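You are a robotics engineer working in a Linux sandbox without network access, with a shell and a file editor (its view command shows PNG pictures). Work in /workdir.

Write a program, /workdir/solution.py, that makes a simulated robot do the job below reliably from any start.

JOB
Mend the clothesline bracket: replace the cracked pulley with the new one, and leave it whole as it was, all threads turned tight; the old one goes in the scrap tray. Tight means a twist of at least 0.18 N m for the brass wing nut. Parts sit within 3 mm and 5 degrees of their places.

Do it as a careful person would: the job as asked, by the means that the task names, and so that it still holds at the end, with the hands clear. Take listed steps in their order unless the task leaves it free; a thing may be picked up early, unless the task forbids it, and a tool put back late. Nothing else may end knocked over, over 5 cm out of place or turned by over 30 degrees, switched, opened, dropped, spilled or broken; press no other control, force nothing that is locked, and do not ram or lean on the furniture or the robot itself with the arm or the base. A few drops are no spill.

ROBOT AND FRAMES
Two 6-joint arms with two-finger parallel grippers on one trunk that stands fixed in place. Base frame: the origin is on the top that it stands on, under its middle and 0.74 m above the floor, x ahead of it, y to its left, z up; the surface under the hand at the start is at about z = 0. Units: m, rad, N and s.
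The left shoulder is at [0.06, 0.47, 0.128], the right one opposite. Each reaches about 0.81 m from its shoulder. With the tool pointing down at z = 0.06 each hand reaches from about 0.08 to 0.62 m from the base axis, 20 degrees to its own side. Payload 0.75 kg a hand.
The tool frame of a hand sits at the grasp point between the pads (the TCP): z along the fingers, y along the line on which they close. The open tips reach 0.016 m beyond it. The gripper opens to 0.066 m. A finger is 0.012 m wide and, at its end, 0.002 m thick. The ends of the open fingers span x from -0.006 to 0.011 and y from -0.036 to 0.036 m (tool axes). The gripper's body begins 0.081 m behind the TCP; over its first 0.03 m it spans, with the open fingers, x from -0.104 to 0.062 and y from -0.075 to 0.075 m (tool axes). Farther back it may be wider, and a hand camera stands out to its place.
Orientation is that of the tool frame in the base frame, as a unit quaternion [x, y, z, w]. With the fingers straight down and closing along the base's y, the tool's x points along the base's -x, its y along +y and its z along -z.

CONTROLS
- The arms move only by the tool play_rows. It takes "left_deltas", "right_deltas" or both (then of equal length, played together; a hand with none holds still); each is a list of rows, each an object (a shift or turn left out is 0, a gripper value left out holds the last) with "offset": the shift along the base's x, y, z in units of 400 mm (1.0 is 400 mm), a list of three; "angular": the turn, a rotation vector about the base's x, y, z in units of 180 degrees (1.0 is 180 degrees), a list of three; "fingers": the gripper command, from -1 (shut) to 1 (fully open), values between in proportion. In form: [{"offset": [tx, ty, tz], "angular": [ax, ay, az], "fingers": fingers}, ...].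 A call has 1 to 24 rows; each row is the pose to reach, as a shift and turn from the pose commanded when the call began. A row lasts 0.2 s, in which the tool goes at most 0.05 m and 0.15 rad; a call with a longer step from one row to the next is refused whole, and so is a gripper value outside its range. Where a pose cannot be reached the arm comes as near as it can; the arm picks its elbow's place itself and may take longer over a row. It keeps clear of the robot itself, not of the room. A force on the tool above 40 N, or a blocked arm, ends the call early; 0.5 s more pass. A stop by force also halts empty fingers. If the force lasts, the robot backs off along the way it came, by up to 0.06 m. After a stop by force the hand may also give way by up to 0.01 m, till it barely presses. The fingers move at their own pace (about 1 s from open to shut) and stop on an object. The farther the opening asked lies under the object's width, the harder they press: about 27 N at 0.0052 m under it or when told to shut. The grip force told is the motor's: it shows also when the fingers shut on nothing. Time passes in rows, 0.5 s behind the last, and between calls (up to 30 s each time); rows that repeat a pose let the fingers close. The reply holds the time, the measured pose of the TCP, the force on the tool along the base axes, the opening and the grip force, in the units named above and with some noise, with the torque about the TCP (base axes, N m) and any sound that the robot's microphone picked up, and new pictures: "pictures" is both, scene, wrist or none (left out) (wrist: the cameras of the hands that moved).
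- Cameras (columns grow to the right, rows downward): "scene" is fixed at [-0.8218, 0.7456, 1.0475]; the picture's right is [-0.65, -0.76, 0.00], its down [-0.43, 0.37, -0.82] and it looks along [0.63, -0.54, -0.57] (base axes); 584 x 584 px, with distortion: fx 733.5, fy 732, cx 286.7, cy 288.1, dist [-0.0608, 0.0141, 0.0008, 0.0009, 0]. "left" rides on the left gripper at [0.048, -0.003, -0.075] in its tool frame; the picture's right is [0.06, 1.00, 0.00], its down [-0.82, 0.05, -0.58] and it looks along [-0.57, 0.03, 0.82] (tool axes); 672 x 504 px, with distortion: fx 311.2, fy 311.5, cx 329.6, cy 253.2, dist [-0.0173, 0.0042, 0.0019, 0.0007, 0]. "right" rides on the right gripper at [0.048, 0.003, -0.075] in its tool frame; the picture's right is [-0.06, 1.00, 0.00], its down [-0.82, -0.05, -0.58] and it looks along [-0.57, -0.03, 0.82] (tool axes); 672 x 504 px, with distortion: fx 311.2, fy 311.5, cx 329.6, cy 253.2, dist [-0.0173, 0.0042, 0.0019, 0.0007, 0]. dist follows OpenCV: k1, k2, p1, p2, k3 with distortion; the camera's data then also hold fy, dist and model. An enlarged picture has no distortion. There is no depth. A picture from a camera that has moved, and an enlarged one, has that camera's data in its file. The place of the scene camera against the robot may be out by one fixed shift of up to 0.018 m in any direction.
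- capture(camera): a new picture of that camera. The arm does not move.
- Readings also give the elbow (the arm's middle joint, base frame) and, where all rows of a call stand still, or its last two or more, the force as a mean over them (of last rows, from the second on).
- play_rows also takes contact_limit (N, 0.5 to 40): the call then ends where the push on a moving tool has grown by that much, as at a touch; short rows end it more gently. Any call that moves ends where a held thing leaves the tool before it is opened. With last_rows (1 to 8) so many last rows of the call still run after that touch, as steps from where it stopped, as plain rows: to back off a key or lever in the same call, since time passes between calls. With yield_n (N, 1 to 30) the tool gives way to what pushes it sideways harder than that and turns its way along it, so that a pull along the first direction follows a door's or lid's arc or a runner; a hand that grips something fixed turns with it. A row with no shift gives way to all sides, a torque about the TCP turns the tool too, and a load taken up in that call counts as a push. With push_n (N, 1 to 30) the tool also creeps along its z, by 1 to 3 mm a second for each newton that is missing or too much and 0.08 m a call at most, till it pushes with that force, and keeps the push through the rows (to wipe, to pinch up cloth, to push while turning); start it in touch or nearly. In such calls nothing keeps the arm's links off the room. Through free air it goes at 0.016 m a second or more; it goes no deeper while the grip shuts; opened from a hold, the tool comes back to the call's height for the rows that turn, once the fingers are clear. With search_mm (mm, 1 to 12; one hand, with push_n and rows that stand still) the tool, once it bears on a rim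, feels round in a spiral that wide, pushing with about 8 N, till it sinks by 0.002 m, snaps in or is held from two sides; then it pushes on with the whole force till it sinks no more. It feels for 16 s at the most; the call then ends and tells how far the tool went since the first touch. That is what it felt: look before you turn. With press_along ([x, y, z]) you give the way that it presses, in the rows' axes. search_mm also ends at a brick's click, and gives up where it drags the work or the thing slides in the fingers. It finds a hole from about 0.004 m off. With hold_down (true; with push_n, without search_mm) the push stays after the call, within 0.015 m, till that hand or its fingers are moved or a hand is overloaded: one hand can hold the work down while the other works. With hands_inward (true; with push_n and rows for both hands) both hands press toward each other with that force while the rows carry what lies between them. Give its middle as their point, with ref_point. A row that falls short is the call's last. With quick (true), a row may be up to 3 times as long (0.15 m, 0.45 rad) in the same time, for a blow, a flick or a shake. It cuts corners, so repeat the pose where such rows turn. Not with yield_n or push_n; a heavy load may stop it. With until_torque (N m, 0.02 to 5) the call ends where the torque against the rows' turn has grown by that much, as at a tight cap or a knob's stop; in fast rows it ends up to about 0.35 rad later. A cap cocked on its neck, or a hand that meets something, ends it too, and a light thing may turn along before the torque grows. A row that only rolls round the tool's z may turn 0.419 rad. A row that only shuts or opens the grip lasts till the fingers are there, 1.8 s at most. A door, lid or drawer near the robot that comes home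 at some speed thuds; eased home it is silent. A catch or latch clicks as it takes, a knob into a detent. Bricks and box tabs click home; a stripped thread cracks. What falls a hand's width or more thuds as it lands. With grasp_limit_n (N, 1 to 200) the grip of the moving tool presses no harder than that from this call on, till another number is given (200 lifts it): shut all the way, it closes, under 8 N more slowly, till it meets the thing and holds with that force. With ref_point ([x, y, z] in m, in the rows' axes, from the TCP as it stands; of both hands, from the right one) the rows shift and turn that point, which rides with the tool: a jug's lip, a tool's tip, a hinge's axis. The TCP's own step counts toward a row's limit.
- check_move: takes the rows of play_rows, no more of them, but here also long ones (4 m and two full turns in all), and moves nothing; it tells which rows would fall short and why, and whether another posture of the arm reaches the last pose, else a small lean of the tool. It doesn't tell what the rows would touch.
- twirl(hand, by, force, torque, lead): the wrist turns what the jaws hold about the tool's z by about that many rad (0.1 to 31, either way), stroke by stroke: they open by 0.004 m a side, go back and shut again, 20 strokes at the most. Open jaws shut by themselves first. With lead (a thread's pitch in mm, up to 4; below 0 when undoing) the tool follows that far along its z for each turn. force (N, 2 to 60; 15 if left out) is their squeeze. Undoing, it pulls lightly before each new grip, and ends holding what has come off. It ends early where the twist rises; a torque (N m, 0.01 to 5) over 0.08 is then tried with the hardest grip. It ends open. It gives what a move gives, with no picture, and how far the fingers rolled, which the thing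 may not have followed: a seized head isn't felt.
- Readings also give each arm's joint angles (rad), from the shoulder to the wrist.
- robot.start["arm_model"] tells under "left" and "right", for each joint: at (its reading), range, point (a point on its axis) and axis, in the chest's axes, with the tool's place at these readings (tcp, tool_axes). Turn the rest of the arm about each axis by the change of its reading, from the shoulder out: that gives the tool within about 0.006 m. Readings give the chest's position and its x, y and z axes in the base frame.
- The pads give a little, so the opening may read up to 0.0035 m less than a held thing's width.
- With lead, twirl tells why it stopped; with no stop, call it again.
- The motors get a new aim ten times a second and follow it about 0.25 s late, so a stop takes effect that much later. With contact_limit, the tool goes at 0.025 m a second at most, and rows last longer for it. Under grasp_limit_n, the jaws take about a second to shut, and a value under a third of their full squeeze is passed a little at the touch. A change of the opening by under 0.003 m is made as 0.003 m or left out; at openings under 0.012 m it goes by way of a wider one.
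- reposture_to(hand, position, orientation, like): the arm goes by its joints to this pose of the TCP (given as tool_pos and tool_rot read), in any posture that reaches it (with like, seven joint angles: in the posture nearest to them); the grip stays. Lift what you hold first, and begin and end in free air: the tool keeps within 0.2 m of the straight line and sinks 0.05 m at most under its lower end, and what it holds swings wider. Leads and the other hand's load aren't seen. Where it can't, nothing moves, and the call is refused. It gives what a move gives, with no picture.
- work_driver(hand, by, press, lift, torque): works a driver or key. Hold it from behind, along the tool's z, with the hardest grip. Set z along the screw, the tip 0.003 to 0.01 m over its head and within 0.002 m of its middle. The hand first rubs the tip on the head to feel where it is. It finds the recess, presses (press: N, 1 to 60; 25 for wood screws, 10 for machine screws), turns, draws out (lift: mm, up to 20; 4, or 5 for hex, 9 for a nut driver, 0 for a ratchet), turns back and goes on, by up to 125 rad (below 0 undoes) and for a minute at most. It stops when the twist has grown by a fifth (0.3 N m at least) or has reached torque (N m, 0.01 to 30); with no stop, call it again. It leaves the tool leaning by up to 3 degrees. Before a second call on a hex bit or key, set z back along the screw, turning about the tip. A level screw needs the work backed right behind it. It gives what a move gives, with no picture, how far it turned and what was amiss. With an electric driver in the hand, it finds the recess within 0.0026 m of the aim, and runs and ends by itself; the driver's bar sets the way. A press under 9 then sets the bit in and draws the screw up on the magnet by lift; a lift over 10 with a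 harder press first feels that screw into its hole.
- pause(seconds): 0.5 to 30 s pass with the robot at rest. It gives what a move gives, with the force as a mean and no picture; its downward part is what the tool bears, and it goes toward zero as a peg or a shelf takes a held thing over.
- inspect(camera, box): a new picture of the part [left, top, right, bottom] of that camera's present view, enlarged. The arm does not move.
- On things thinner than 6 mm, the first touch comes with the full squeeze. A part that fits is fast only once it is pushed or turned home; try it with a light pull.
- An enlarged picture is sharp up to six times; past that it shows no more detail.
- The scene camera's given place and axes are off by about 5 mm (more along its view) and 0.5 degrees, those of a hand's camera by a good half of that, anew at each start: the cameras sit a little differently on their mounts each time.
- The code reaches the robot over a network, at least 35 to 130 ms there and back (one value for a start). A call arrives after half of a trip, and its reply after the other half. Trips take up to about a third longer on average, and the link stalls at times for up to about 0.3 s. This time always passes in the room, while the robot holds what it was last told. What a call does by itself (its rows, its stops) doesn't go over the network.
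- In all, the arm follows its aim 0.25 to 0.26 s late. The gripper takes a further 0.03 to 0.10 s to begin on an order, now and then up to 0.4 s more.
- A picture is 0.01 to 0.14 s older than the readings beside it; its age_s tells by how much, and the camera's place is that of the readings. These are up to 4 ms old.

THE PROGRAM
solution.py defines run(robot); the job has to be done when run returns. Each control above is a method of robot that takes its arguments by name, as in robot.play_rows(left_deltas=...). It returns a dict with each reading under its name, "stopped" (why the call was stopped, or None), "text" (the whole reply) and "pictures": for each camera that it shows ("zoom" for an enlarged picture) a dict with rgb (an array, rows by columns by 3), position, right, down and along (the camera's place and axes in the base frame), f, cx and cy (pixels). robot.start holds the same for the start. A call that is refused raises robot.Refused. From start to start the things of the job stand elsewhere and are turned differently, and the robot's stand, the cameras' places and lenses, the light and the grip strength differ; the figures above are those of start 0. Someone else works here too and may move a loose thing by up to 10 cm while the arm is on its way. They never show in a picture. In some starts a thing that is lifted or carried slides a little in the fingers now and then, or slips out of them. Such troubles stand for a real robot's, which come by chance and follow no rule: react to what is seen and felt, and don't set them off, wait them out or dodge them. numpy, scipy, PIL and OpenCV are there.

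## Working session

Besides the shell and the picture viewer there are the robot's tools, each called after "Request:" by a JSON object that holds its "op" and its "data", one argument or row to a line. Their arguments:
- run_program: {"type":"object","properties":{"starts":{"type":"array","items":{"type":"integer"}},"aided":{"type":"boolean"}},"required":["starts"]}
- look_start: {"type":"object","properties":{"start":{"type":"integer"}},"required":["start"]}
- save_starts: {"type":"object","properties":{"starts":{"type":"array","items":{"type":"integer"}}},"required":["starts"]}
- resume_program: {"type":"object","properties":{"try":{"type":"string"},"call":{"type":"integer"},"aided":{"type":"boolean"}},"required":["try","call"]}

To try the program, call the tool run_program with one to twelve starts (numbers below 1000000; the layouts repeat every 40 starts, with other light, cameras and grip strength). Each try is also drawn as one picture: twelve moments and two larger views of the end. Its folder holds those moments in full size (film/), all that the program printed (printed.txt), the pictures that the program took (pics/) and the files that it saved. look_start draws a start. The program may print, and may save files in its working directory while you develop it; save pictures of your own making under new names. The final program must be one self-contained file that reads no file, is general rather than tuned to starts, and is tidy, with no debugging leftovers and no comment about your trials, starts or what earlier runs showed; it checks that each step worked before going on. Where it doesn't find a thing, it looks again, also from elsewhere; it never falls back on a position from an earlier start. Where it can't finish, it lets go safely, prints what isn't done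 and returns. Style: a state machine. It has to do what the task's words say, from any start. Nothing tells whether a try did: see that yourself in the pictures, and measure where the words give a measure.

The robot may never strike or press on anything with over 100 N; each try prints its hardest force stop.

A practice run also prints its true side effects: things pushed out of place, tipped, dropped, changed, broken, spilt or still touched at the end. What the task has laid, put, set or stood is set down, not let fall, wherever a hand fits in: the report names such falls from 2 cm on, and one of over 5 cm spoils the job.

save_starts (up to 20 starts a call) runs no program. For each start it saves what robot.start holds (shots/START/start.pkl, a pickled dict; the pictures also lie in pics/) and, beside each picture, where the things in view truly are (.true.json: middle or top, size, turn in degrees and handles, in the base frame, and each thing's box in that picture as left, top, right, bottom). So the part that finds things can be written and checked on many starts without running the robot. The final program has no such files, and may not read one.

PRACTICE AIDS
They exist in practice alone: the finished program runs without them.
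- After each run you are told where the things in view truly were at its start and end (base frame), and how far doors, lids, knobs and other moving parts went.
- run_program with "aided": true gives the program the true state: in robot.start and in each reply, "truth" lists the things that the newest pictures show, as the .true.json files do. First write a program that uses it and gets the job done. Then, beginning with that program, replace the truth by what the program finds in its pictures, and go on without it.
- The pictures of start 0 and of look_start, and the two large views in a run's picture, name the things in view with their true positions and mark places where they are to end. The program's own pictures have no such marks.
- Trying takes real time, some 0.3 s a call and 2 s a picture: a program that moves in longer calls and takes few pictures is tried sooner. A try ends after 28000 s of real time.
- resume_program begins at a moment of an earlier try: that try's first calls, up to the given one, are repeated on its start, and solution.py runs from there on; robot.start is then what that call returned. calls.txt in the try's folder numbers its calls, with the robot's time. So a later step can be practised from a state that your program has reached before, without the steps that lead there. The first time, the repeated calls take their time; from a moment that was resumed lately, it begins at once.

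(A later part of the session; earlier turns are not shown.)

```bash
cd /workdir/dev; cat src/50_plan.py src/60_job.py
```

```text
# ---------------------------------------------------------------- planning

# A hand's pose at a thing, and the way (a unit vector) along which it comes and goes.
Move = namedtuple('Move', 'cost arm pose way')
NO_MOVE = Move(np.inf, None, None, None)
HOVER = 0.075
LEAN = 0.73         # the most that a hand may lean at the table
RAKE = 0.008        # the opening of the fingers when their tips rake a thing along
COLUMN = disc(28, range(0, 127, 14), corners=16)      # the space that a pulley sweeps on its way down


def crowding(distances):
    """What it costs to come that near to the obstacles (the last axis)."""
    cost = 3 * (np.clip(1 - distances / 0.025, 0, None) ** 2 + np.clip(1 - distances / 0.005, 0, None) ** 2).sum(axis=-1)
    return np.where(distances.min(axis=-1) < -0.003, np.inf, cost)


class Planner:
    """Chooses hands, grasps, free spots and routes."""

    def __init__(self, room):
        self.room = room

    def best(self, options, clouds, without):
        """The cheapest of the moves that the robot can make.  clouds(move) is the space that one sweeps."""
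        options = [move._replace(cost=move.cost + max(move.arm.strain(shifted(move.pose, move.way * step)) for step in (0, HOVER)))
                   for move in options]
        options = sorted((move for move in options if move.cost < np.inf), key=lambda move: move.cost)[:160]
        if not options:
            return NO_MOVE
        costs = crowding(self.room.distances(np.array([clouds(move) for move in options]), without))
        costs += [move.cost for move in options]
        refusals = 0
        for k in np.argsort(costs):
            _, arm, pose, way = options[k]
            if costs[k] == np.inf or refusals == 12:
                break
            low = arm.joints_for(pose, None, 0.1)
            high = None if low is None else arm.joints_for(shifted(pose, way * HOVER), low, 0.06)
            if high is not None:
                if arm.accepts(arm.overhead(high) + arm.line(high, low, 0.02), True):
                    return options[k]._replace(cost=costs[k])
                refusals += 1
        return NO_MOVE

    def pick(self, arm, thing, grasps):
        """The best of the grasps, coming from above or along the leaning fingers."""
        hand, load, loose = hand_points(thing.kind.opening), apply(thing.pose, thing.kind.points), thing.place != 'seat'

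        def clouds(move):
            return np.vstack([apply(move.pose, hand) + move.way * step for step in (0, 0.02, 0.045, HOVER)]
                             + [load + move.way * step for step in (0.015, 0.03, 0.045, 0.06) if loose])
        options = []
        for grasp in grasps:
            pose = thing.pose @ grasp
            lean = np.pi - tilt_of(pose)
            cost = 2 * lean + 8 * max(np.pi - tilt_of(grasp) - LEAN, 0) + 0.05 * abs(yaw_from(arm.pose, pose))
            if lean < LEAN + 0.1:
                options += [Move(cost, arm, pose, way) for way in [UP] + [-pose[:3, 2]] * int(loose and lean > 0.1)]
        return self.best(options, clouds, [thing])

    def drag(self, arm, tray, shift):
        """The best pinch on the tray's wall for drawing it by shift."""
        hand = hand_points(TRAY.opening)
        options = [Move(0, arm, tray.pose @ grasp, UP) for grasp in TRAY.grasps[0]]
        return self.best(options, lambda move: np.vstack([apply(move.pose, hand) + UP * step + shift * share
                                                          for step in (0, 0.03, HOVER) for share in (0, 1)]), [tray])

    def rake(self, thing):
        """The best stroke of the fingertips, from behind a thing, that draws it into the open: its start and its shift."""
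        room, hand, points = self.room, hand_points(RAKE), apply(thing.pose, thing.kind.points)
        best, lengths = (NO_MOVE, None), np.linspace(0, 0.075, 6)
        for yaw in yaw_of(thing.pose) + angles(16):
            line = at(*points[:, :2].mean(axis=0), 0, yaw)
            along, across, high = apply(inverse(line), points).T
            space = room.distances(np.array([points + line[:3, 0] * length for length in lengths]), [thing]).min(axis=1)
            end = space.argmax()
            if high.min() > 0.01 or space[0] > min(0.07, space[end] - 0.012) or space[:end].min() < min(space[0], 0.004) - 0.002:
                continue
            behind, shift = along[abs(across) < 0.02].min() - 0.011, line[:3, 0] * (lengths[end] + 0.006)
            options = [Move(2 * lean + 100 * max(0.09 - space[end], 0), arm,
                            line @ at(behind - high.max() * np.tan(steep)) @ turned(y=lean) @ grasp_at(0.007, flip),
                            line[:3, :3] @ turn([0, steep, 0]) @ UP)
                       for arm in room.arms for lean in (0, 0.35, 0.7) for steep in {0, lean / 2} for flip in angles(2)]
            move = self.best(options, lambda move: np.vstack([apply(move.pose, hand) + step for step in (
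                move.way * HOVER, move.way * 0.04, move.way * 0.02, 0, shift / 2, shift, shift + UP * 0.05)]), [thing])
            if move.cost < best[0].cost:
                best = move, shift
        return best

    def put(self, arm, thing, in_hand, goals):
        """The best hand pose that brings the held thing to one of the goals, given as (cost, pose)."""
        hand, count = hand_points(thing.kind.opening), len(thing.kind.grasps[0])
        seated = any(goal[2, 3] > 0.05 for _, goal in goals)
        points = hand if seated else np.vstack([hand, apply(in_hand, thing.kind.points)])
        options = [Move(cost, arm, goal @ at(yaw=yaw) @ inverse(in_hand), UP) for cost, goal in goals for yaw in angles(count)]
        options = [move._replace(cost=move.cost + 0.1 * abs(yaw_from(arm.pose, move.pose))) for move in options]
        return self.best(options, lambda move: np.vstack([apply(move.pose, points) + UP * step
                                                          for step in (0, 0.02, 0.045, HOVER)]), [thing])

    @staticmethod
    def grasps(thing):
        """The thing's groups of grasps.  A tipped one is taken across its x axis, so that leaning stands it up."""
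        if tilt_of(thing.pose) < 0.6 or not thing.kind.tilts:
            return thing.kind.grasps
        x, y, z = apply(thing.pose, UP * thing.kind.girth[0])
        lowest = apply(thing.pose, thing.kind.points)[:, 2].min()
        upright = inverse(thing.pose) @ at(x, y, max(z, lowest + 0.007) + 0.002, yaw_of(thing.pose))
        return [[upright @ turned(x=lean) @ grasp_at(0, yaw) for yaw in (-np.pi / 2, np.pi / 2)]
                for lean in np.linspace(-LEAN, LEAN, 7)]

    def transfer(self, thing, goals):
        """The best pick from which the same hand can go on to a goal, or else the best pick of all."""
        picks = sorted(((self.pick(arm, thing, grasps), grasps[0]) for arm in self.room.arms for grasps in self.grasps(thing)),
                       key=lambda entry: entry[0].cost)
        best, least = picks[0][0], picks[0][0].cost + 12
        for move, grasp in picks:
            if goals and move.cost < least:
                total = move.cost + self.put(move.arm, thing, inverse(grasp), goals).cost
                if total < least:
                    best, least = move, total
        return best

    def spots(self, thing, near, arms):
        """Free places on the table for the thing, as (cost, pose): near a pose, and within the arms' reach."""
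        room, steps = self.room, np.arange(-0.4, 0.41, 0.02)
        yaws = yaw_of(room.bracket) + angles(4)[:max(4 // len(thing.kind.grasps[0]), 1)]
        poses = [at(near[0, 3] + x, near[1, 3] + y, 0, yaw) for x in steps for y in steps for yaw in yaws]
        poses = [pose for pose in poses if pose[0, 3] > 0.06 and room.lookup(room.free, pose[:3, 3])]
        if not poses:
            return []
        points = np.array([apply(pose, thing.kind.points) for pose in poses])
        space = np.minimum(room.distances(points, [thing], unknown=False).min(axis=1),
                           room.lookup(room.margin, points).min(axis=1) - 0.02)
        costs = [3 * apart(pose, near) + 100 * max(0.05 - clear, 0) + 30 * max(0.12 - room.lookup(room.margin, pose[:3, 3]), 0)
                 + sum(arm.strain(pose @ grasp_at(0, 0)) for arm in arms) if clear > 0.02 else np.inf
                 for pose, clear in zip(poses, space)]
        return [(costs[k], poses[k]) for k in np.argsort(costs)[:6 * len(yaws) + 4] if costs[k] < np.inf]

    def seats(self, thing):
        """The ways in which a thing fits its seat, as (cost, pose).  The bar should go back as it was."""
        yaws = angles(6, np.pi) if thing.kind is NUT else angles(2) if thing.kind is BAR else [0]
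        return [(yaw * (thing.kind is BAR), self.room.seat_of(thing) @ at(yaw=yaw)) for yaw in yaws]

    def tray_spots(self):
        """The places in the tray that are most open from above, as (cost, pose)."""
        room = self.room
        poses = [level(room.tray.pose) @ at(x, y, 0.004)
                 for x in np.linspace(-0.021, 0.021, 7) for y in np.linspace(-0.016, 0.016, 5)]
        costs = crowding(room.distances(np.array([apply(pose, COLUMN) for pose in poses]), [room.old])) / 2
        return [(costs[k], poses[k]) for k in np.argsort(costs)[:6] if costs[k] < np.inf]

    def headroom(self, tray):
        """The space beside a pulley that comes down near the middle of a tray with that pose."""
        poses = [level(tray) @ at(x, y) for x in (-0.01, 0, 0.01) for y in (-0.006, 0, 0.006)]
        return self.room.distances(np.array([apply(pose, COLUMN) for pose in poses]), self.room.things, False).min(axis=1).max()

    def strokes(self, nut, last):
        """The hand's pose in the middle of the half turn in which it works the nut on its stud.

        The last stroke of tightening is shorter, and begins along the nut's wings.
        """
        seat, hand = self.room.seat_of(nut), hand_points(NUT.opening)
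        yaws = yaw_from(seat, nut.pose) + 0.2 + angles(2) if last else angles(48)
        phases = [0, -0.8, -1.65] if last else [0, 0.8, 1.65, 0.8, 0, -0.8, -1.65]
        options = [(arm, seat @ grasp_at(HUB, yaw)) for arm in self.room.arms for yaw in yaws]
        sweep = np.vstack([apply(turned(z=-phase), hand) for phase in np.linspace(-1.7, max(phases) + 0.05, 9)])
        costs = crowding(self.room.distances(np.array([apply(pose, sweep) for _, pose in options]), [nut]))
        costs += [arm.strain(pose) + 0.05 * abs(wrap(2 * yaw_of(inverse(seat) @ pose) + np.pi)) for arm, pose in options]
        for k in np.argsort(costs):
            arm, pose = options[k]
            joints = arm.joints_for(pose, None, 0.1) if costs[k] < np.inf else None
            high = None if joints is None else arm.joints_for(shifted(pose, UP * HOVER), joints, 0.06)
            if high is not None:
                rolls = [arm.rolled(joints, phase) for phase in phases]
                if abs(np.array(rolls)[:, 5]).max() < arm.limits[5, 1] - 0.08 and arm.accepts(arm.overhead(high) + rolls, True):
                    return Move(costs[k], arm, pose, UP)
        return NO_MOVE

    def route(self, arm, pose):
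        """The joint angles at the corners of a clear way to the pose: up, across and down."""
        end, start = arm.joints_for(pose), arm.where(arm.aim)
        if end is None:
            raise Trouble(f'the {arm.side} hand cannot reach {pose[:3, 3].round(3)}')
        points = hand_points(max(arm.width, 0.05))
        if arm.load:
            points = np.vstack([points, apply(arm.load.in_hand, arm.load.kind.points)])
        routes, least = [], np.inf
        heights = np.unique(np.maximum(np.arange(0.06, 0.34, 0.03), min(start[2, 3], pose[2, 3])))
        for cost, height, bow in sorted((3 * height + 4 * bow, height, bow) for height in heights for bow in (0, 0.07, 0.14)):
            if cost > least + 0.5:
                break
            a, b = (shifted(p, UP * max(height - p[2, 3], 0)) for p in (start, pose))
            stops = [arm.joints_for(a, arm.aim), arm.joints_for(b, end)]
            if bow and not any(stop is None for stop in stops):
                middle, joints = (a[:3, 3] + b[:3, 3]) / 2, (stops[0] + stops[1]) / 2
                away = middle * [1, 1, 0] + [0.02, 0, 0]
                detour = frame(arm.where(joints)[:3, :3], middle + bow * away / np.linalg.norm(away))
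                stops.insert(1, arm.joints_for(detour, joints))
            if any(stop is None for stop in stops):
                continue
            swept = np.vstack([apply(p, points) for leg in zip(stops, stops[1:]) for p, _ in arm.between(*leg, 0.025)])
            distances = np.r_[self.room.distances(swept[None])[0], swept[:, 2].min()]
            routes.append((cost + crowding(distances - 0.008), stops + [end]))
            least = min(least, routes[-1][0])
        for cost, stops in sorted(routes, key=lambda route: route[0])[:6]:
            if cost < np.inf and arm.accepts([q for leg in zip([arm.aim] + stops, stops) for q in arm.line(*leg, 0.04)]):
                return stops
        raise Trouble(f'the {arm.side} hand has no clear way to {pose[:3, 3].round(3)}')


# ---------------------------------------------------------------- the job

class Job:
    """The state machine.  Each state is a method that returns the next state."""

    # Where a hand looks from, at a height that clears everything: x, distance to its own side, yaw, lean.
    LOOKOUTS = [(0.34, 0.2, 0, 0), (0.27, 0.17, 0, 0), (0.19, 0.17, 0, 0), (0.11, 0.17, 0, 0),
                (0.06, 0.2, 1.57, 0), (0.06, 0.2, 3.07, 0), (0.03, 0.2, 3.07, -0.3)]
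    HIGH = 0.3
    FIRM, TIGHT = 0.25, 0.36        # twists above the free-running reading: the least and the aim (0.18 N m is asked for)

    def __init__(self, robot):
        self.robot = robot
        self.arms = [Arm(robot, 'left'), Arm(robot, 'right')]
        self.room = Room(self.arms)
        self.plan = Planner(self.room)
        self.thing = None           # what the present state works on
        self.troubles, self.misses = Counter(), Counter()
        self.idle_twist = {arm: [] for arm in self.arms}
        self.tray_drawn = self.checked = False

    def run(self):
        state = self.survey
        for _ in range(200):
            try:
                state = state()
            except (Trouble, self.robot.Refused) as trouble:
                print(f'{state.__name__}: {trouble}')
                self.troubles[state.__name__, self.thing] += 1
                state = self.recover if max(self.troubles.values()) <= 8 else None
            if state is None:
                break
        self.finish()

    # ---- states

    def survey(self):
        """Align the cameras, then find the bracket, the tray, the new pulley and the free table."""
        room, views = self.room, []
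        for arm in self.arms:
            arm.play(arm.line(arm.aim, arm.must_reach(self.home(arm), None), 0.04), 0.066)
        for arm in self.arms:
            shots = [arm.capture()]
            shift = -0.03 * self.troubles['survey', None]
< truncated lines 256-403 >
...  return self.decide if height < 0.003 else self.unscrew
            if twist > 0.1 and not bears:
                arm.rise(0.055)
                self.refind(arm, nut)
                work, bears = self.begin_strokes(nut, True) or self.begin_strokes(nut), True
        raise Trouble('the wing nut does not come tight')

    def inspect(self):
        """See once more that everything is where it belongs."""
        room = self.room
        for thing in reversed(room.lying([room.new])):
            view = self.look_at(thing.pose, thing.pose[2, 3] + 0.13)
            if view and not room.follow(view, thing):
                thing.place = None
            elif view:
                room.classify(thing)
        self.checked = all(thing.place == 'seat' for thing in room.nuts + [room.bar])
        return self.decide

    def recover(self):
        """Get both hands free and clear, and forget the place of the loose thing that gave trouble."""
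        for arm in self.arms:
            thing = arm.load
            if thing and arm.width > 0.001:
                self.thing = thing
                if arm.rise(0.03, contact_limit=22):
                    self.set_aside(arm, thing)
                    continue
            if thing:
                thing.pose, thing.place = arm.pose @ thing.in_hand, None
            if arm.pose[2, 3] < 0.15:
                arm.let_go(self.thing.kind.opening if self.thing else 0.066)
                arm.rise(0.05)
            arm.load = None
        if self.thing and self.thing.place in ('table', 'astray'):
            self.thing.place = None
        return self.survey if not self.room.free.any() else self.decide

    def finish(self):
        room = self.room
        for arm in self.arms:
            try:
                if arm.load:
                    self.set_aside(arm, arm.load)
                if room.free.any():
                    self.travel(arm, self.home(arm))
            except (Trouble, self.robot.Refused) as trouble:
                print(f'finish: {trouble}')
        undone = [f'the {thing.name} is not in its place' for thing in room.nuts + [room.bar, room.new] if thing.place != 'seat']
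        undone += ['a wing nut is not tight' for nut in room.nuts if not nut.tight]
        undone += ['the cracked pulley is not in the scrap tray'] * (room.old.place != 'tray')
        print('Not done: ' + '; '.join(undone) if undone else 'Done: the bracket is mended.')

    # ---- steps that the states share

    def home(self, arm):
        return hand_down(0.25, 0.4 * arm.outward, self.HIGH)

    def travel(self, arm, pose, opening=None):
        """Take the hand to the pose, with the other one out of the way."""
        for other in self.arms:
            if other is not arm and apart(other.pose, self.home(other)) > 0.05:
                self.fly(other, self.home(other), None)
        self.fly(arm, pose, opening)

    def fly(self, arm, pose, opening):
        for stop in self.plan.route(arm, pose):
            if abs(stop - arm.aim).max() > 0.003:
                arm.play(arm.line(arm.aim, stop, 0.03), opening)
        if opening and abs(arm.width - opening) > 0.002:
            arm.fingers(opening)

    def look(self, arm):
        view = arm.view()
        self.room.align(view)
        self.room.furnish(view)
        return view

    def look_at(self, pose, height):
        """A view from above the pose, or None if no hand gets there."""
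        hand = hand_points(0.066)
        options = [Move(0.1 * abs(wrap(yaw)) + 2 * abs(lean) + 0.5 * apart(arm.pose, pose), arm,
                        hand_down(*pose[:2, 3], 0, yaw, lean) @ at(z=-height), UP * 0.1)
                   for arm in self.arms for yaw in angles(8) for lean in (0, -0.4, 0.4)]
        move = self.plan.best(options, lambda move: apply(move.pose, hand), [])
        if move is NO_MOVE:
            return None
        self.travel(move.arm, move.pose, 0.066)
        return self.look(move.arm)

    def refind(self, arm, thing):
        """Look for the thing under the hand.  Gives how far it is from where it was thought to be."""
        room, view = self.room, self.look(arm)
        before = thing.pose
        if thing.kind is NUT and not view.inside(view.pixels(apply(inverse(view.pose), before[:3, 3])), 50):
            return 0.0
        if not room.follow(view, thing) and (thing.place == 'seat' or not room.search([view], thing, thing is not room.tray)):
            thing.place = None
            raise Trouble(f'the {thing.name} is not where it was')
        return apart(before, thing.pose) + 0.02 * np.linalg.norm(gap(before, thing.pose)[3:])

    def close_on(self, move, thing):
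        """Bring the fingers round the thing by sight and shut them.  Gives False if it has moved."""
        arm = move.arm
        grasp = inverse(thing.pose) @ move.pose
        self.travel(arm, shifted(move.pose, move.way * HOVER), thing.kind.opening)
        if self.refind(arm, thing) > 0.008:
            return False
        for height in (thing.kind.height + 0.008, 0, 0, 0):
            arm.settle(shifted(thing.pose @ grasp, move.way * height), 0.002 if height else 0.0012)
            if self.refind(arm, thing) > 0.008:
                arm.shift(move.way * 0.05)
                return False
            if np.linalg.norm(gap(thing.pose @ grasp, arm.pose)[:3]) < 0.002 or arm.force[2] > 8 and not height:
                break
        self.shut(arm, thing)
        return True

    @staticmethod
    def shut(arm, thing):
        thing.in_hand = inverse(arm.pose) @ thing.pose
        arm.fingers(0.0)
        across = thing.kind.girth and abs(thing.in_hand[1, 0]) > 0.7
        if not -0.0045 < arm.width - (thing.kind.girth[1] if across else thing.kind.width) < 0.003:
            raise Trouble(f'the fingers missed the {thing.name} (opening {arm.width:.4f})')

    def lift(self, arm, thing, way, length):
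        arm.load, thing.place = thing, 'hand'
        if not arm.shift(way * length, 0.006, contact_limit=22):
            arm.load = thing.place = None
            raise Trouble(f'the {thing.name} does not come free')
        thing.tight = False
        self.room.measure_hold(arm.view(), thing)

    def watch_load(self, arm):
        """Look at the held thing and at the bracket.  Gives the thing's offset from its seat."""
        view, thing = self.look(arm), arm.load
        if not self.room.measure_hold(view, thing):
            raise Trouble(f'the {thing.name} does not show in the fingers')
        thing.pose = view.tool @ thing.in_hand
        return self.room.offset(thing)

    def pick(self, thing, goals):
        """Pick the thing up, if possible with a hand that can go on to a goal.  Gives that arm or None."""
        move = self.plan.transfer(thing, goals)
        if move.cost > 5 and self.rake(thing, move.cost + 2):
            return None
        if move is NO_MOVE:
            raise Trouble(f'no hand can get at the {thing.name}')
        if not self.close_on(move, thing):
            self.misses[thing] += 1
            if self.misses[thing] % 4 == 0:
                raise Trouble(f'the {thing.name} does not stay in its place')
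            return None
        self.lift(move.arm, thing, move.way, 0.05)
        return move.arm

    def rake(self, thing, worth):
        """Draw a thing that lies hard by others into the open.  Gives False if that costs more than it is worth."""
        move, shift = self.plan.rake(thing)
        if move.cost >= worth:
            return False
        arm, before, start = move.arm, thing.pose, shifted(move.pose, move.way * 0.03)
        self.travel(arm, shifted(move.pose, move.way * HOVER), 0.05)
        arm.settle(start, 0.003)
        if self.refind(arm, thing) < 0.015:
            arm.fingers(RAKE)
            arm.settle(shifted(start, gap(thing.pose, before)[:3]), 0.002)
            arm.shift(-move.way * 0.03, 0.005, contact_limit=10)
            arm.shift(shift, 0.01, contact_limit=15)
            thing.pose, thing.place = shifted(thing.pose, shift), None
        arm.shift(move.way * 0.05)
        return True

    def set_aside(self, arm, thing, arms=None):
        """Lay the held thing on a free part of the table that the given arms reach, as upright as it will go."""
        lean = np.arctan2(thing.in_hand[2, 1], -thing.in_hand[2, 2])
        stance = resting(thing.kind, at(), np.clip(lean, -LEAN, LEAN) - lean)
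        move = self.plan.put(arm, thing, thing.in_hand @ inverse(stance), self.plan.spots(thing, arm.pose, arms or [arm]))
        if move is NO_MOVE:
            raise Trouble(f'there is no room for the {thing.name}')
        goal = move.pose @ thing.in_hand
        self.travel(arm, shifted(move.pose, UP * 0.05))
        self.set_down(arm, thing, goal)

    def set_down(self, arm, thing, goal):
        """Lower the held thing till it, or the fingertips if they stand out below it, meets the table."""
        self.room.measure_hold(self.look(arm), thing)
        pose = goal @ inverse(thing.in_hand)
        standing_out = max(0.002 - apply(pose, hand_points(arm.width))[:, 2].min(), 0)
        arm.settle(shifted(pose, UP * 0.034), 0.002)
        with contextlib.suppress(Trouble):      # it may land early
            arm.settle(shifted(pose, UP * (0.004 + 1.5 * standing_out)), 0.002)
            arm.shift(-0.008 * UP, 0.003)
        self.release(arm, thing, 'table')

    def thread(self, arm, thing, pose, length, rest):
        """Lower the held thing over a pin of that length, till it is rest above its seat."""
        room, sunk = self.room, min(rest + 0.007, length - 0.004)
        self.travel(arm, shifted(pose, UP * (length + 0.03)))
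        self.watch_load(arm)
        yaw = yaw_from(room.seat_of(thing), pose @ thing.in_hand)
        hover = thing.seat @ at(z=length + 0.006, yaw=yaw - wrap(yaw, np.pi) * (thing is room.bar))
        for attempt in range(5):
            for _ in range(4):
                arm.settle(room.bracket @ hover @ inverse(thing.in_hand), 0.0008)
                offset = self.watch_load(arm)
                skew = 0.09 * abs(yaw_from(room.bracket @ hover, thing.pose)) * (thing is room.bar)
                if np.hypot(*offset[:2]) + skew < 0.001:
                    break
            # Seeking by feel would turn a wing nut in the fingers, so that is steered in by sight first.
            if thing.kind is NUT and attempt < 3:
                offset = self.steer_in(arm, offset, length, rest)
            else:
                for _ in range(2):
                    arm.seek()
                    offset = self.watch_load(arm)
                    if offset[2] < sunk or np.hypot(*offset[:2]) > 0.004:
                        break
            if np.hypot(*offset[:2]) < 0.006 and offset[2] < sunk and tilt_of(thing.pose) < 0.2:
                return
            arm.shift(UP * (length + 0.015 - offset[2]), 0.006)
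            if np.pi - tilt_of(thing.in_hand) > 0.25 and thing is not room.new:
                break
        raise Trouble(f'the {thing.name} does not go on')

    def steer_in(self, arm, offset, length, rest):
        """Rest the held thing lightly on the pin's tip, nudge it to the middle till it sinks, and follow it down."""
        arm.shift(UP * (length - 0.006 - offset[2]), 0.002)
        for _ in range(10):
            offset = self.watch_load(arm)
            aside = np.hypot(*offset[:2])
            if offset[2] < rest + 0.002 or aside > 0.005:
                break
            if offset[2] < length - 0.002 and aside < 0.0015:
                arm.shift(UP * (rest - offset[2]) / 1.5, 0.002)
            else:
                arm.shift(-offset * [1, 1, 0] * max(1, 0.001 / aside) - 0.0004 * UP)
        return offset

    def release(self, arm, thing, place):
        """Open the fingers, rise, and see where the thing has stayed."""
        arm.relax()
        thing.pose, thing.place = arm.pose @ thing.in_hand, place
        arm.let_go(thing.kind.opening)
        arm.rise(0.055)
        self.refind(arm, thing)
        self.room.classify(thing)

    def begin_strokes(self, nut, last=False):
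        """Take a hand over the nut.  Gives the plan of its strokes, or None if there is none for the last one."""
        work = self.plan.strokes(nut, last)
        if work is NO_MOVE:
            if last:
                return None
            raise Trouble('no hand can work the wing nut')
        self.travel(work.arm, shifted(work.pose, UP * HOVER), NUT.opening)
        self.refind(work.arm, nut)
        return work

    @staticmethod
    def phase(work):
        """How far the hand is turned from the middle of its stroke."""
        return yaw_from(work.pose, work.arm.where(work.arm.aim))

    def grip_nut(self, work, nut, sense):
        """Take the nut by its hub, along its wings, early in a stroke of that sense."""
        arm = work.arm
        for attempt in range(5):
            start = sense * max(wrap(sense * yaw_from(work.pose, nut.pose) + 0.45, np.pi) - 0.45, -np.pi / 2 - 0.08)
            pose = at(*nut.pose[:3, 3]) @ grasp_at(HUB + max(-self.room.offset(nut)[2], 0), yaw_of(work.pose) + np.pi + start)
            error, roll = apply(inverse(arm.pose), pose[:3, 3]), start - self.phase(work)
            if attempt and (abs(error) < [0.0015, 0.002, 0.0015]).all() and abs(roll) < 0.2:
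                break
            if abs(roll) > 0.3:
                if error[2] < 0.02:
                    arm.shift(0.028 * UP, 0.03)
                arm.roll(roll)
            arm.settle(shifted(pose, UP * 0.026 * (error[2] > 0.04)))
            self.refind(arm, nut)
        self.shut(arm, nut)

    @staticmethod
    def comes_off(arm):
        """Pull lightly on the held nut.  If its thread still holds it, the hand goes back."""
        start, height = arm.where(arm.aim), arm.pose[2, 3]
        for step in (0.007, 0.004, 0.004, 0.004, 0.004):
            arm.shift(step * UP)
            if arm.force[2] < -8:
                break
            if arm.pose[2, 3] - height > 0.007:
                return True
        arm.glide(start)
        return False

    def drive(self, work, nut, push):
        """Screw the nut down to the end of the stroke, or till it is tight.  Gives the twist that it bears.

        The hand aims deeper by push while it turns, to start the thread.
        """
        arm, pivot, idle, twists = work.arm, nut.pose[:3, 3], self.idle_twist[work.arm], [0.0, 0.0]
        if push:
            arm.shift(-push * UP)
        while (left := np.pi / 2 + self.phase(work)) > 0.06 and np.mean(twists[-2:]) < self.TIGHT and len(twists) < 50:
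            if len(twists) % 16 != 2:
                arm.twist(pivot, -0.06)
            elif arm.twist(pivot, -left, -0.0005 * left / np.pi, until_torque=0.1):
                idle.append(arm.torque[2])
            twists.append(arm.torque[2] - (np.median(idle[-5:]) if idle else 0.15))
        if push:
            arm.shift(push * UP)
        return np.mean(twists[-2:])


def run(robot):
    Job(robot).run()
```

```bash
cd /workdir/dev; sed -n 38,200p src/60_job.py
```

```text
        """Align the cameras, then find the bracket, the tray, the new pulley and the free table."""
        room, views = self.room, []
        for arm in self.arms:
            arm.play(arm.line(arm.aim, arm.must_reach(self.home(arm), None), 0.04), 0.066)
        for arm in self.arms:
            shots = [arm.capture()]
            shift = -0.03 * self.troubles['survey', None]
            for x, y, yaw, lean in self.LOOKOUTS + [(0.15, 0.25, 1.57, 0), (0.25, 0.4, 0, 0)]:
                pose = hand_down(x + shift * (x > 0.1), y * arm.outward, self.HIGH, -yaw * arm.outward, lean)
                arm.play(arm.line(arm.aim, arm.must_reach(pose, None), 0.04))
                if len(shots) <= len(self.LOOKOUTS):
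                    shots.append(arm.capture())
            arm.gains = white_balance(shots[:5])
            arm.align_camera(shots)
            views += [arm.view(shot) for shot in shots]
        if room.bracket is None and not room.find_bracket(views):
            raise Trouble('the bracket is not in sight')
        for thing in (room.tray, room.new):
            room.search(views, thing)
        room.map_table(views)
        return self.decide

    def decide(self):
        """Choose the next step from where the things are."""
        room = self.room
        to_swap = room.old.place == 'seat' or room.new.place != 'seat'
        lost = room.old if self.troubles['find', room.old] >= 2 else None       # the bracket can be mended without it
        steps = [(self.find, thing, thing.place is None and thing is not lost) for thing in reversed(room.things)]
        steps += [(self.lay_aside, thing, thing.place == 'astray') for thing in room.nuts]
        steps += [(self.unscrew, nut, nut.place == 'seat' and (to_swap or room.bar.place != 'seat')) for nut in room.nuts]
        steps += [(self.lay_aside, thing, thing.place == 'astray') for thing in (room.new, room.old, room.bar)]
        steps += [(self.lay_aside, room.bar, to_swap and room.bar.place == 'seat'),
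                  (self.scrap, room.old, room.old.place not in ('tray', None)),
                  (self.mount, room.new, room.new.place != 'seat'),
                  (self.mount, room.bar, room.bar.place != 'seat')]
        steps += [(self.mount, nut, nut.place != 'seat') for nut in room.nuts]
        steps += [(self.tighten, nut, not nut.tight) for nut in room.nuts]
        for state, self.thing, due in steps + [(self.inspect, None, not self.checked)]:
            if due:
                print(state.__name__, self.thing.name if self.thing else '')
                return state
        return None

    def find(self):
        """Look round for a thing that is not where it was, nearest places first, and then at it from close by."""
        room, thing = self.room, self.thing
        fallen = thing.pose is not None and thing is not room.tray
        last = room.bracket if thing.pose is None else thing.pose
        points = [(x, y) for x in (-0.04, 0.07, 0.18, 0.29, 0.37) for y in np.arange(-0.36, 0.37, 0.18)]
        for point in [last[:2, 3]] + sorted(points, key=lambda point: apart(at(*point), last)):
            view = self.look_at(at(*point), 0.2 + 0.02 * (self.troubles['find', thing] % 3))
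            if view and (room.search([view], thing, fallen) or thing.pose is not None and room.follow(view, thing)):
                room.classify(thing)
                view = self.look_at(thing.pose, thing.pose[2, 3] + 0.1)
                if not view or room.search([view], thing, fallen) or room.follow(view, thing):
                    room.classify(thing)
                    return self.decide
                thing.pose, thing.place = last, None
        raise Trouble(f'the {thing.name} is not in sight')

    def unscrew(self):
        nut = self.thing
        work = self.begin_strokes(nut)
        arm = work.arm
        for stroke in range(40):
            self.grip_nut(work, nut, 1)
            nut.tight, before = False, arm.pose
            arm.twist(nut.pose[:3, 3], np.pi / 2 - self.phase(work), 0.0005)
            nut.pose = nut.pose @ at(yaw=yaw_from(before, arm.pose))
            if (stroke >= 12 or self.room.offset(nut)[2] > 0.004) and self.comes_off(arm):
                self.lift(arm, nut, UP, 0.03)
                self.set_aside(arm, nut)
                return self.decide
            arm.fingers(NUT.opening)
        raise Trouble('the wing nut does not come off')

    def lay_aside(self):
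        arm = self.pick(self.thing, [])
        if arm:
            self.set_aside(arm, self.thing)
        return self.decide

    def scrap(self):
        """Put the cracked pulley in the tray."""
        room, old = self.room, self.thing
        if self.plan.headroom(room.tray.pose) < 0.008 and not self.tray_drawn and self.troubles['free_tray', room.tray] < 2:
            self.thing = room.tray
            return self.free_tray
        arm = self.pick(old, self.plan.tray_spots())
        for _ in range(4 if arm else 0):
            move = self.plan.put(arm, old, old.in_hand, self.plan.tray_spots())
            if move is NO_MOVE or move.cost > 40:
                self.set_aside(arm, old, self.arms)
                break
            before = room.tray.pose
            self.travel(arm, shifted(move.pose, UP * (HOVER + 0.02)))
            view = self.look(arm)
            if not room.follow(view, room.tray) and not room.search([view], room.tray):
                self.set_aside(arm, old)
                room.tray.place = None
                break
            if apart(before, room.tray.pose) < 0.004 and abs(yaw_from(before, room.tray.pose)) < 0.1:
                self.set_down(arm, old, move.pose @ old.in_hand)
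                break
        else:
            if arm:
                raise Trouble('the scrap tray does not stay in its place')
        return self.decide

    def free_tray(self):
        """Draw the tray a little way out from under the bracket."""
        room, tray = self.room, self.thing
        options = []
        for way, length in itertools.product(angles(16), (0.012, 0.02, 0.028, 0.036)):
            shift = length * at(yaw=way)[:3, 0]
            pose = shifted(tray.pose, shift)
            if room.distances(apply(pose, TRAY.points)[None], [tray]).min() > 0.006:
                options.append((length - 3 * min(self.plan.headroom(pose), 0.016), shift))
        for _, shift in sorted(options, key=lambda option: option[0])[:6]:
            move = min((self.plan.drag(arm, tray, shift) for arm in self.arms), key=lambda move: move.cost)
            if move is not NO_MOVE:
                if self.close_on(move, tray):
                    self.tray_drawn = True
                    move.arm.settle(shifted(move.arm.pose, shift), 0.003)
                    self.release(move.arm, tray, 'table')
                return self.decide
        raise Trouble('the scrap tray cannot be drawn into the open')

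    def mount(self):
        """Put the new pulley on its axle, the bar on its studs or a wing nut on its stud."""
        room, thing = self.room, self.thing
        arm = self.pick(thing, self.plan.seats(thing))
        if arm:
            move = self.plan.put(arm, thing, thing.in_hand, self.plan.seats(thing))
            if move is NO_MOVE:
                self.set_aside(arm, thing, self.arms)
            else:
                self.thread(arm, thing, move.pose, *{room.new: (0.027, 0), room.bar: (0.0245, 0)}.get(thing, (0.0145, 0.0065)))
                self.release(arm, thing, 'seat')
        return self.decide

    def tighten(self):
        nut, bears = self.thing, False
        work = self.begin_strokes(nut)
        for _ in range(24):
            arm = work.arm
            self.grip_nut(work, nut, -1)
            height, before = self.room.offset(nut)[2], arm.pose
            twist = self.drive(work, nut, 0.004 * (height > 0.0045))
            nut.pose = nut.pose @ at(yaw=yaw_from(before, arm.pose))
            arm.fingers(NUT.opening)
            if twist > (self.FIRM if bears else self.TIGHT):
                arm.rise(0.055)
                nut.tight = True
                return self.decide if height < 0.003 else self.unscrew
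            if twist > 0.1 and not bears:
                arm.rise(0.055)
                self.refind(arm, nut)
                work, bears = self.begin_strokes(nut, True) or self.begin_strokes(nut), True
        raise Trouble('the wing nut does not come tight')

    def inspect(self):
        """See once more that everything is where it belongs."""
```

```bash
cd /workdir/dev; cat src/40_room.py; cat src/00_head.py
```

```text
# ---------------------------------------------------------------- the room

class Thing:
    """A loose thing.  Its place is 'seat', 'table', 'tray', 'hand', 'astray' (tipped or on the bracket) or None (unknown)."""

    def __init__(self, name, kind, seat=None, place=None):
        self.name, self.kind, self.seat, self.place = name, kind, seat, place
        self.pose = None        # in the room, as last seen
        self.in_hand = None     # in the tool's axes, while it is held
        self.tight = place == 'seat'

    def seen_at(self, pose):
        """All things look alike after half a turn, so take the way round that is nearer to the last one."""
        flipped = self.pose is not None and abs(yaw_from(self.pose, pose)) > np.pi / 2
        self.pose = pose @ at(yaw=np.pi * flipped)


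class Room:
    """What is known about the table and the things on it."""

    CELL, CORNER, CELLS = 0.005, np.array([-0.35, -0.7]), (220, 280)
    ON_STUDS = (0.001, 0.001, 0.002, 0.01, 0.01, 0.02)      # the play of the bar on its seat

    def __init__(self, arms):
        self.arms, self.bracket = arms, None
        # The covariance of the bracket's x, y and yaw and of both arms' slack.
        self.doubt = np.diag(np.square([0.03, 0.03, 0.1] + 2 * [0.03, 0.03, 0.03, 0.04, 0.04, 0.04, 0.002, 0.002, 0.002]))
        self.nuts = [Thing('wing nut', NUT, at(x, 0, 0.088), 'seat') for x in (-0.09, 0.09)]
        self.bar = Thing('keeper bar', BAR, at(z=0.078), 'seat')
        self.old = Thing('cracked pulley', pulley_kind('cream'), at(z=0.059), 'seat')
        self.new = Thing('new pulley', pulley_kind('green'), at(z=0.059))
        self.tray = Thing('scrap tray', TRAY)
        self.things = self.nuts + [self.bar, self.old, self.new, self.tray]
        self.free = np.zeros(self.CELLS, bool)
        self.margin = np.ones(self.CELLS)

    def seat_of(self, thing):
        return self.bracket @ thing.seat

    def offset(self, thing):
        return thing.pose[:3, 3] - self.seat_of(thing)[:3, 3]

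    def classify(self, thing):
        """Tell from a thing's pose whether it is on its seat, in the tray, on the table or astray."""
        thing.place = 'table' if thing.pose[2, 3] < 0.025 and tilt_of(thing.pose) < 0.2 else 'astray'
        if thing is self.tray or tilt_of(thing.pose) > 0.3:
            return
        offset = self.offset(thing)
        if np.hypot(*offset[:2]) < 0.008 and -0.008 < offset[2] < (0.012 if thing.kind is NUT else 0.006):
            thing.place = 'seat'
        elif thing is self.old and (abs(apply(inverse(self.tray.pose), thing.pose[:3, 3])) < [0.032, 0.028, 0.012]).all():
            thing.place = 'tray'

    def lying(self, without=()):
        return [thing for thing in self.things
                if thing.place not in (None, 'hand') and thing.pose is not None and thing not in without]

    def furnish(self, view, without=(), bracket=True):
        """Tell the view where its camera is and what else is in sight."""
        arm = view.arm
        view.tool = arm.where(view.joints)
        view.pose = view.tool @ arm.mount
        view.below = [(thing.kind.body, thing.pose) for thing in self.lying(without)]
        if bracket and self.bracket is not None:
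            view.below.append((BRACKET.body, self.bracket))
        view.above = [(fingers_body(view.width), view.tool)]
        if arm.load and arm.load not in without:
            view.above.append((arm.load.kind.body, view.tool @ arm.load.in_hand))

    def assembly(self):
        """The bracket with the pulley and bar that sit on it, as one body."""
        seated = [thing for thing in (self.old, self.new, self.bar) if thing.place == 'seat']
        parts = [part._replace(points=apply(thing.seat, part.points), weight=part.weight * (part.colour != 'cream'))
                 for thing in seated for part in thing.kind.body]
        return BRACKET.body + parts, seated

    def put_bracket(self, pose):
        for thing in self.things:
            if thing.place == 'seat':
                thing.pose = pose @ (thing.seat if self.bracket is None else inverse(self.bracket) @ thing.pose)
        self.bracket = pose

    def find_bracket(self, views):
        """Look for two green pulleys with the bar between them, and take the clearest sighting."""
        body, sightings = self.assembly()[0], []
        for view in views:
            self.furnish(view)
            spots = [point for point, area in view.blobs('green', 0.07) if 2e-4 < area < 5e-3 and np.hypot(*point[:2]) < 0.6]
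            guesses = [at(*(a + b)[:2] / 2, 0, np.arctan2(*(a - b)[1::-1]) + error) for a, b in itertools.combinations(spots, 2)
                       if 0.14 < np.linalg.norm(a - b) < 0.24 for error in (-0.2, -0.1, 0, 0.1, 0.2)]
            sightings.append(self.sight(view, body, guesses, 30, (0.02, 0.02, 0.02, 0.04, 0.04, 0.1)))
        quality, pose = max(sightings, key=lambda sighting: sighting[0])
        if quality < 80 or abs(pose[2, 3]) > 0.04:
            return False
        self.put_bracket(at(*apply(pose, 0.08 * UP)[:2], 0, yaw_of(pose)))
        aligned = [view for view in views if self.align(view)]
        # The steel arm is longer at the end that bears the wall plate.
        votes = 0
        for view, end in itertools.product(aligned, (-1, 1)):
            self.furnish(view)
            pixels = view.pixels(apply(inverse(view.pose) @ self.bracket, box(np.arange(170, 181, 2) * end, (-5, 0, 5), (56,))))
            votes += end * (view.inside(pixels) & (sample(view.shows['grey'].view(np.uint8), pixels[None])[0] > 0)).sum()
        if votes < 0:
            self.put_bracket(self.bracket @ at(yaw=np.pi))
        return True

    def align(self, view):
        """Update the arms' slack and the bracket's pose from what the view shows of the bracket."""
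        arm, (body, seated) = view.arm, self.assembly()
        self.furnish(view, seated, bracket=False)
        first = 3 + 9 * self.arms.index(arm)
        drift = np.zeros(len(self.doubt))
        drift[first:first + 6] = 0.003 + 0.015 * min(np.linalg.norm((view.joints - arm.aligned_at) * [1, 1, 1, 1, 1, 0.2]), 1)
        spread = np.linalg.cholesky(self.doubt + np.diag(drift ** 2))

        def bracket(x):
            return moved(self.bracket, np.r_[x[:2], 0, 0, 0, x[2]])

        def seen(x):
            return view.tool @ inverse(arm.where(view.joints, x[first:first + 9])) @ bracket(x)
        score, match = view.match(body, self.bracket, 50)
        for start in [match] * int(score > 0.15) + [None]:
            fit = view.fit(body, seen, spread, start)
            if fit.support > 0.65 and fit.edges > 40 and np.linalg.norm(np.linalg.solve(spread, fit.values)) < 6:
                self.put_bracket(bracket(fit.values))
                self.doubt, arm.aligned_at = fit.spread @ fit.spread.T, view.joints
                for each, change in zip(self.arms, fit.values[3:].reshape(2, 9)):
                    each.slack = each.slack + change
                return True
        return False

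    @staticmethod
    def trace(view, body, pose, spread):
        """Fit the body's outline from that pose.  Gives the fit's quality (0 if it fails) and pose."""
        fit = view.fit(body, lambda x: moved(pose, x), np.diag(spread))
        if body is BAR.body and pose[2, 3] < 0.03 and abs(slide := view.along_bar(moved(pose, fit.values))) > 0.004:
            pose = level(moved(pose, fit.values)) @ at(slide)
            fit = view.fit(body, lambda x: moved(pose, x), np.diag(spread))
        return fit.edges * fit.support ** 3 * (fit.support > 0.65 and fit.edges > 15), moved(pose, fit.values)

    def sight(self, view, body, guesses, reach, spread):
        """Slide the guesses to where they match, and trace the body from the most promising ones."""
        matches = sorted((view.match(body, guess, reach) for guess in guesses), key=lambda match: -match[0])
        if body is BAR.body and matches:
            # Only its ends tell where the bar lies lengthwise, and they may be far from the guess.
            matches = sorted((view.match(body, matches[0][1] @ at(x), reach) for x in np.arange(-0.12, 0.13, 0.02)),
                             key=lambda match: -match[0])
        least = 0.1 if body is TRAY.body else 0.2       # a held pulley hides most of the tray
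        traces = [self.trace(view, body, pose, spread) for score, pose in matches[:4] if score > max(least, 0.6 * matches[0][0])]
        return max(traces, key=lambda trace: trace[0], default=(0, None))

    def follow(self, view, thing):
        """Look for a thing where it was last seen, and close by."""
        self.furnish(view, [thing])
        body, last, is_round = thing.kind.body, level(thing.pose), len(thing.kind.yaws) == 1
        spread, stages = (0.01, 0.01, 0.004, 0.02, 0.02, 0.001 if is_round else 0.3), [([0], 40), (thing.kind.yaws, 80)]
        if thing is self.tray:
            # From close by, too little of it shows to tell its height.
            last[2, 3], spread, stages[0] = 0, (0.01, 0.01, 0.002, 0.02, 0.02, 0.3), (angles(2, np.pi), 40)
        elif thing is self.bar and thing.place == 'seat':
            last, spread, stages = frame(last[:3, :3], self.seat_of(thing)[:3, 3]), self.ON_STUDS, []
        elif thing.place == 'astray':
            last, spread, stages = thing.pose, (0.01, 0.01, 0.006, 0.12, 0.12, 0.3), stages[:1]
        quality, pose = self.trace(view, body, last, spread)
        for yaws, reach in stages:
            other = self.sight(view, body, [last @ at(yaw=yaw) for yaw in yaws], reach, spread)
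            if other[0] > 1.25 * quality:
                quality, pose = other
            if quality:
                break
        if quality and thing.place == 'astray' and last[2, 3] < 0.03:
            # On the table it keeps its tilt; a change comes from the slack of a leaning hand.
            old, new = (apply(each, thing.kind.points).mean(axis=0) for each in (last, pose))
            pose = shifted(spun(last, old, yaw_from(last, pose)), new - old)
        if quality:
            thing.seen_at(pose)
        return quality > 0

    def search(self, views, thing, fallen=False):
        """Look for a thing anywhere on the table, and take its clearest sighting.

        A thing that has fallen may also lie tipped over, or on the bracket.
        """
        kind, best, found = thing.kind, 0, None
        colour = next(part.colour for part in kind.body if part.colour)
        size, tilts = np.prod(np.ptp(kind.points, axis=0)[:2]), (0, *kind.tilts * fallen)
        radius = max(0.62, 0 if thing.pose is None else apart(thing.pose, at()) + 0.15)
        if fallen and thing is self.bar:
            self.furnish(views[0], [thing])
            quality, found = self.trace(views[0], kind.body, self.seat_of(thing), self.ON_STUDS)
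            best = 2 * quality
        for view, height in itertools.product(views, (0, 0.06, 0.088) if fallen else (0,)):
            self.furnish(view, [thing])
            spots = sorted(((abs(np.log(area / size)), point) for point, area in view.blobs(colour, height + kind.height / 2)
                            if 0.12 * size < area < 2.5 * size and np.hypot(*point[:2]) < radius), key=lambda spot: spot[0])
            points = ([thing.pose[:3, 3]] if fallen else []) + [point for _, point in spots]
            for point, tilt in itertools.product([point for point in points if self.bears(point, height)][:8], tilts):
                guesses = [resting(kind, at(*point[:2], height, yaw), tilt) for yaw in (angles(18) if tilt else kind.yaws)]
                sway = 0.15 if tilt or height else 0.03
                quality, pose = self.sight(view, kind.body, guesses, 60, (0.02, 0.02, 0.008, sway, sway, 0.3))
                is_level = quality and tilt_of(pose) < 0.15
                worth = quality * (1.35 if is_level else 1) * (height == 0 or quality > 22)     # the bracket's screws are brass too
                if worth > best and self.may_lie(thing, pose) and self.on_wood(view, thing, pose):
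                    best, found = worth, level(pose) if is_level else pose
        if best:
            lowest = apply(found, kind.points)[:, 2].min()
            thing.seen_at(shifted(found, -UP * lowest * (lowest < 0.03)))
            self.classify(thing)
        return best > 0

    def bears(self, point, height):
        """Whether there is something to lie on at that height there: the table or the bracket."""
        along, across, _ = abs(apply(inverse(self.bracket), point))
        return abs(height) < 0.03 or 0.03 < height < 0.115 and along < 0.2 and across < 0.04

    def may_lie(self, thing, pose):
        """Whether the thing could be at rest at that pose, and not inside another one."""
        points = apply(pose, thing.kind.points)
        solid_enough = thing is self.tray or self.distances(points[None], [thing], False)[0, 1:].min() > -0.007
        twin = any(other.kind is thing.kind and apart(other.pose, pose) < 0.012 for other in self.lying([thing]))
        impaled = thing.kind is NUT and pose[2, 3] > 0.07 and apart(pose, self.seat_of(thing)) < 0.006 and tilt_of(pose) > 1
        return solid_enough and not twin and not impaled and self.bears(points.mean(axis=0), points[:, 2].min())

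    @staticmethod
    def on_wood(view, thing, pose):
        """Whether the table or known things show round the thing, as they do not round a printed one."""
        strokes, numbers = view.paint(thing.kind.body, pose)
        own = np.array([stroke.own for stroke in strokes] + [False])[numbers]
        ring = (cv2.dilate(own.view(np.uint8), np.ones((21, 21))) > 0) & ~own
        return ring.any() and (view.shows['wood'] | (numbers >= 0))[ring].mean() > 0.5

    def measure_hold(self, view, thing):
        """Find how the thing sits in the fingers.  It may have swung round between their pads."""
        self.furnish(view, [thing])
        spread = np.diag([0.004, 0.0007, 0.004, 0.02, 0.15, 0.3 if thing.kind is NUT else 0.03])
        pad, best, found = at(z=0.012), 0.55, None
        for tilt in (0, -0.35, 0.35, -0.7, 0.7):
            guess = pad @ turned(y=tilt) @ inverse(pad) @ thing.in_hand
            start = view.match(thing.kind.body, view.tool @ guess, 30, True)[1] if thing.kind is not BAR else None
            fit = view.fit(thing.kind.body, lambda x: view.tool @ moved(guess, x), spread, start, True, (14, 8, 5, 3, 2))
            if fit.support > best and fit.edges > 25:
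                best, found = fit.support, moved(guess, fit.values)
            if best > 0.65:
                break
        if found is not None:
            thing.in_hand = found
        return found is not None

    def cells(self):
        return np.dstack([np.moveaxis(np.indices(self.CELLS), 0, -1) * self.CELL + self.CORNER, np.zeros(self.CELLS)])

    def map_table(self, views):
        """Mark where bare table was seen.  Anything else that is not a known thing is an obstacle."""
        cells = self.cells()
        for view in views:
            self.furnish(view)
            points = apply(inverse(view.pose), cells)
            pixels, wood = view.pixels(points), view.shows['wood'] & (view.paint()[1] < 0)
            seen = (points[..., 2] > 0) & view.inside(pixels) & (sample(wood.view(np.uint8), np.clip(pixels, 0, 2000)) > 0)
            self.free |= ndimage.binary_opening(seen, iterations=2)
        known = self.distances(cells.reshape(-1, 1, 3) + 0.02 * UP, unknown=False).min(axis=1).reshape(self.CELLS) < 0.035
        if self.tray.pose is not None:
            known |= np.linalg.norm(cells - self.tray.pose[:3, 3], axis=2) < 0.05
        patches = ndimage.label(ndimage.binary_closing(self.free | known, iterations=2))[0]
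        low = patches == np.bincount(patches[patches > 0]).argmax()
        self.margin = (ndimage.distance_transform_edt(low) - ndimage.distance_transform_edt(~low)) * self.CELL

    def lookup(self, grid, points):
        index = np.clip(np.round((points[..., :2] - self.CORNER) / self.CELL).astype(int), 0, np.subtract(self.CELLS, 1))
        return grid[index[..., 0], index[..., 1]]

    def distances(self, points, without=(), unknown=True):
        """For each cloud of points, how near it comes to each obstacle."""
        if points.size > 60000 and len(points) > 1:
            return np.vstack([self.distances(half, without, unknown) for half in np.array_split(points, 2)])
        obstacles = [(POLE, np.eye(4))] + [(thing.kind.solids, thing.pose) for thing in self.lying(without)]
        if self.bracket is not None:
            obstacles.append((BRACKET.solids, self.bracket))
        columns = []
        for solids, pose in obstacles:
            local = apply(inverse(pose), points.reshape(-1, 3)).astype(np.float32).T
            gaps = [(faces[:, :3].astype(np.float32) @ local + faces[:, 3:].astype(np.float32)).max(axis=0) for faces in solids]
            columns.append(np.min(gaps, axis=0).reshape(len(points), -1).min(axis=1))
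        if unknown:
            # What was not seen as table may rise as high as a standing leaflet: surely if steeply, perhaps sheer.
            z, margin = points[..., 2], self.lookup(self.margin, points)
            sheer, steep = (np.maximum(margin + slope * z, z - 0.27).min(axis=1) for slope in (0, 0.32))
            columns.append(np.clip(0.008, sheer, steep))
        return np.array(columns).T


"""Mend the clothesline bracket: swap its cracked pulley for the new one.

The hand cameras are aligned on their own fingers and the arms on the bracket.  Every
loose thing is followed by fitting its shape to the pictures.  A state machine (Job)
picks the next step from what is known about the things and checks each step by sight.
Lengths are in metres, except in the shape tables, which are in millimetres.
"""
import contextlib
import itertools
from collections import Counter, namedtuple

import cv2
import numpy as np
from scipy import ndimage
from scipy.spatial import ConvexHull
from scipy.spatial.transform import Rotation

# ---------------------------------------------------------------- poses

UP = np.array([0.0, 0.0, 1.0])


def turn(vector):
    return cv2.Rodrigues(np.asarray(vector, float))[0]


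def frame(rotation, position):
    pose = np.eye(4)
    pose[:3, :3], pose[:3, 3] = rotation, position
    return pose


def at(x=0.0, y=0.0, z=0.0, yaw=0.0):
    return frame(turn([0, 0, yaw]), [x, y, z])


def turned(x=0.0, y=0.0, z=0.0):
    return frame(turn([x, y, z]), [0, 0, 0])


def inverse(pose):
    return frame(pose[:3, :3].T, -pose[:3, :3].T @ pose[:3, 3])


def apply(pose, points):
    return np.asarray(points) @ pose[:3, :3].T + pose[:3, 3]


def gap(goal, pose):
    """The shift and the turn (six numbers) that bring pose to goal."""
    return np.r_[goal[:3, 3] - pose[:3, 3], Rotation.from_matrix(goal[:3, :3] @ pose[:3, :3].T).as_rotvec()]


def moved(pose, change):
    return frame(turn(change[3:]) @ pose[:3, :3], pose[:3, 3] + change[:3])


def shifted(pose, shift):
    return frame(pose[:3, :3], pose[:3, 3] + shift)


def spun(pose, pivot, angle):
    """The pose turned about the upright line through pivot, anticlockwise from above."""
    return at(*pivot, angle) @ at(*-pivot) @ pose


def level(pose):
    return at(*pose[:3, 3], yaw_of(pose))


def yaw_of(pose):
    return np.arctan2(pose[1, 0], pose[0, 0])


def yaw_from(start, pose):
    return wrap(yaw_of(pose) - yaw_of(start))


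def tilt_of(pose):
    return np.arccos(np.clip(pose[2, 2], -1, 1))


def apart(one, other):
    """The level distance between two poses."""
    return np.hypot(*(one[:2, 3] - other[:2, 3]))


def wrap(angle, period=2 * np.pi):
    return (angle + period / 2) % period - period / 2


def hand_down(x, y, z, yaw=0.0, lean=0.0):
    """A tool pose with the fingers down, leant about the line on which they close."""
    return at(x, y, z, yaw) @ turned(y=np.pi + lean)
```

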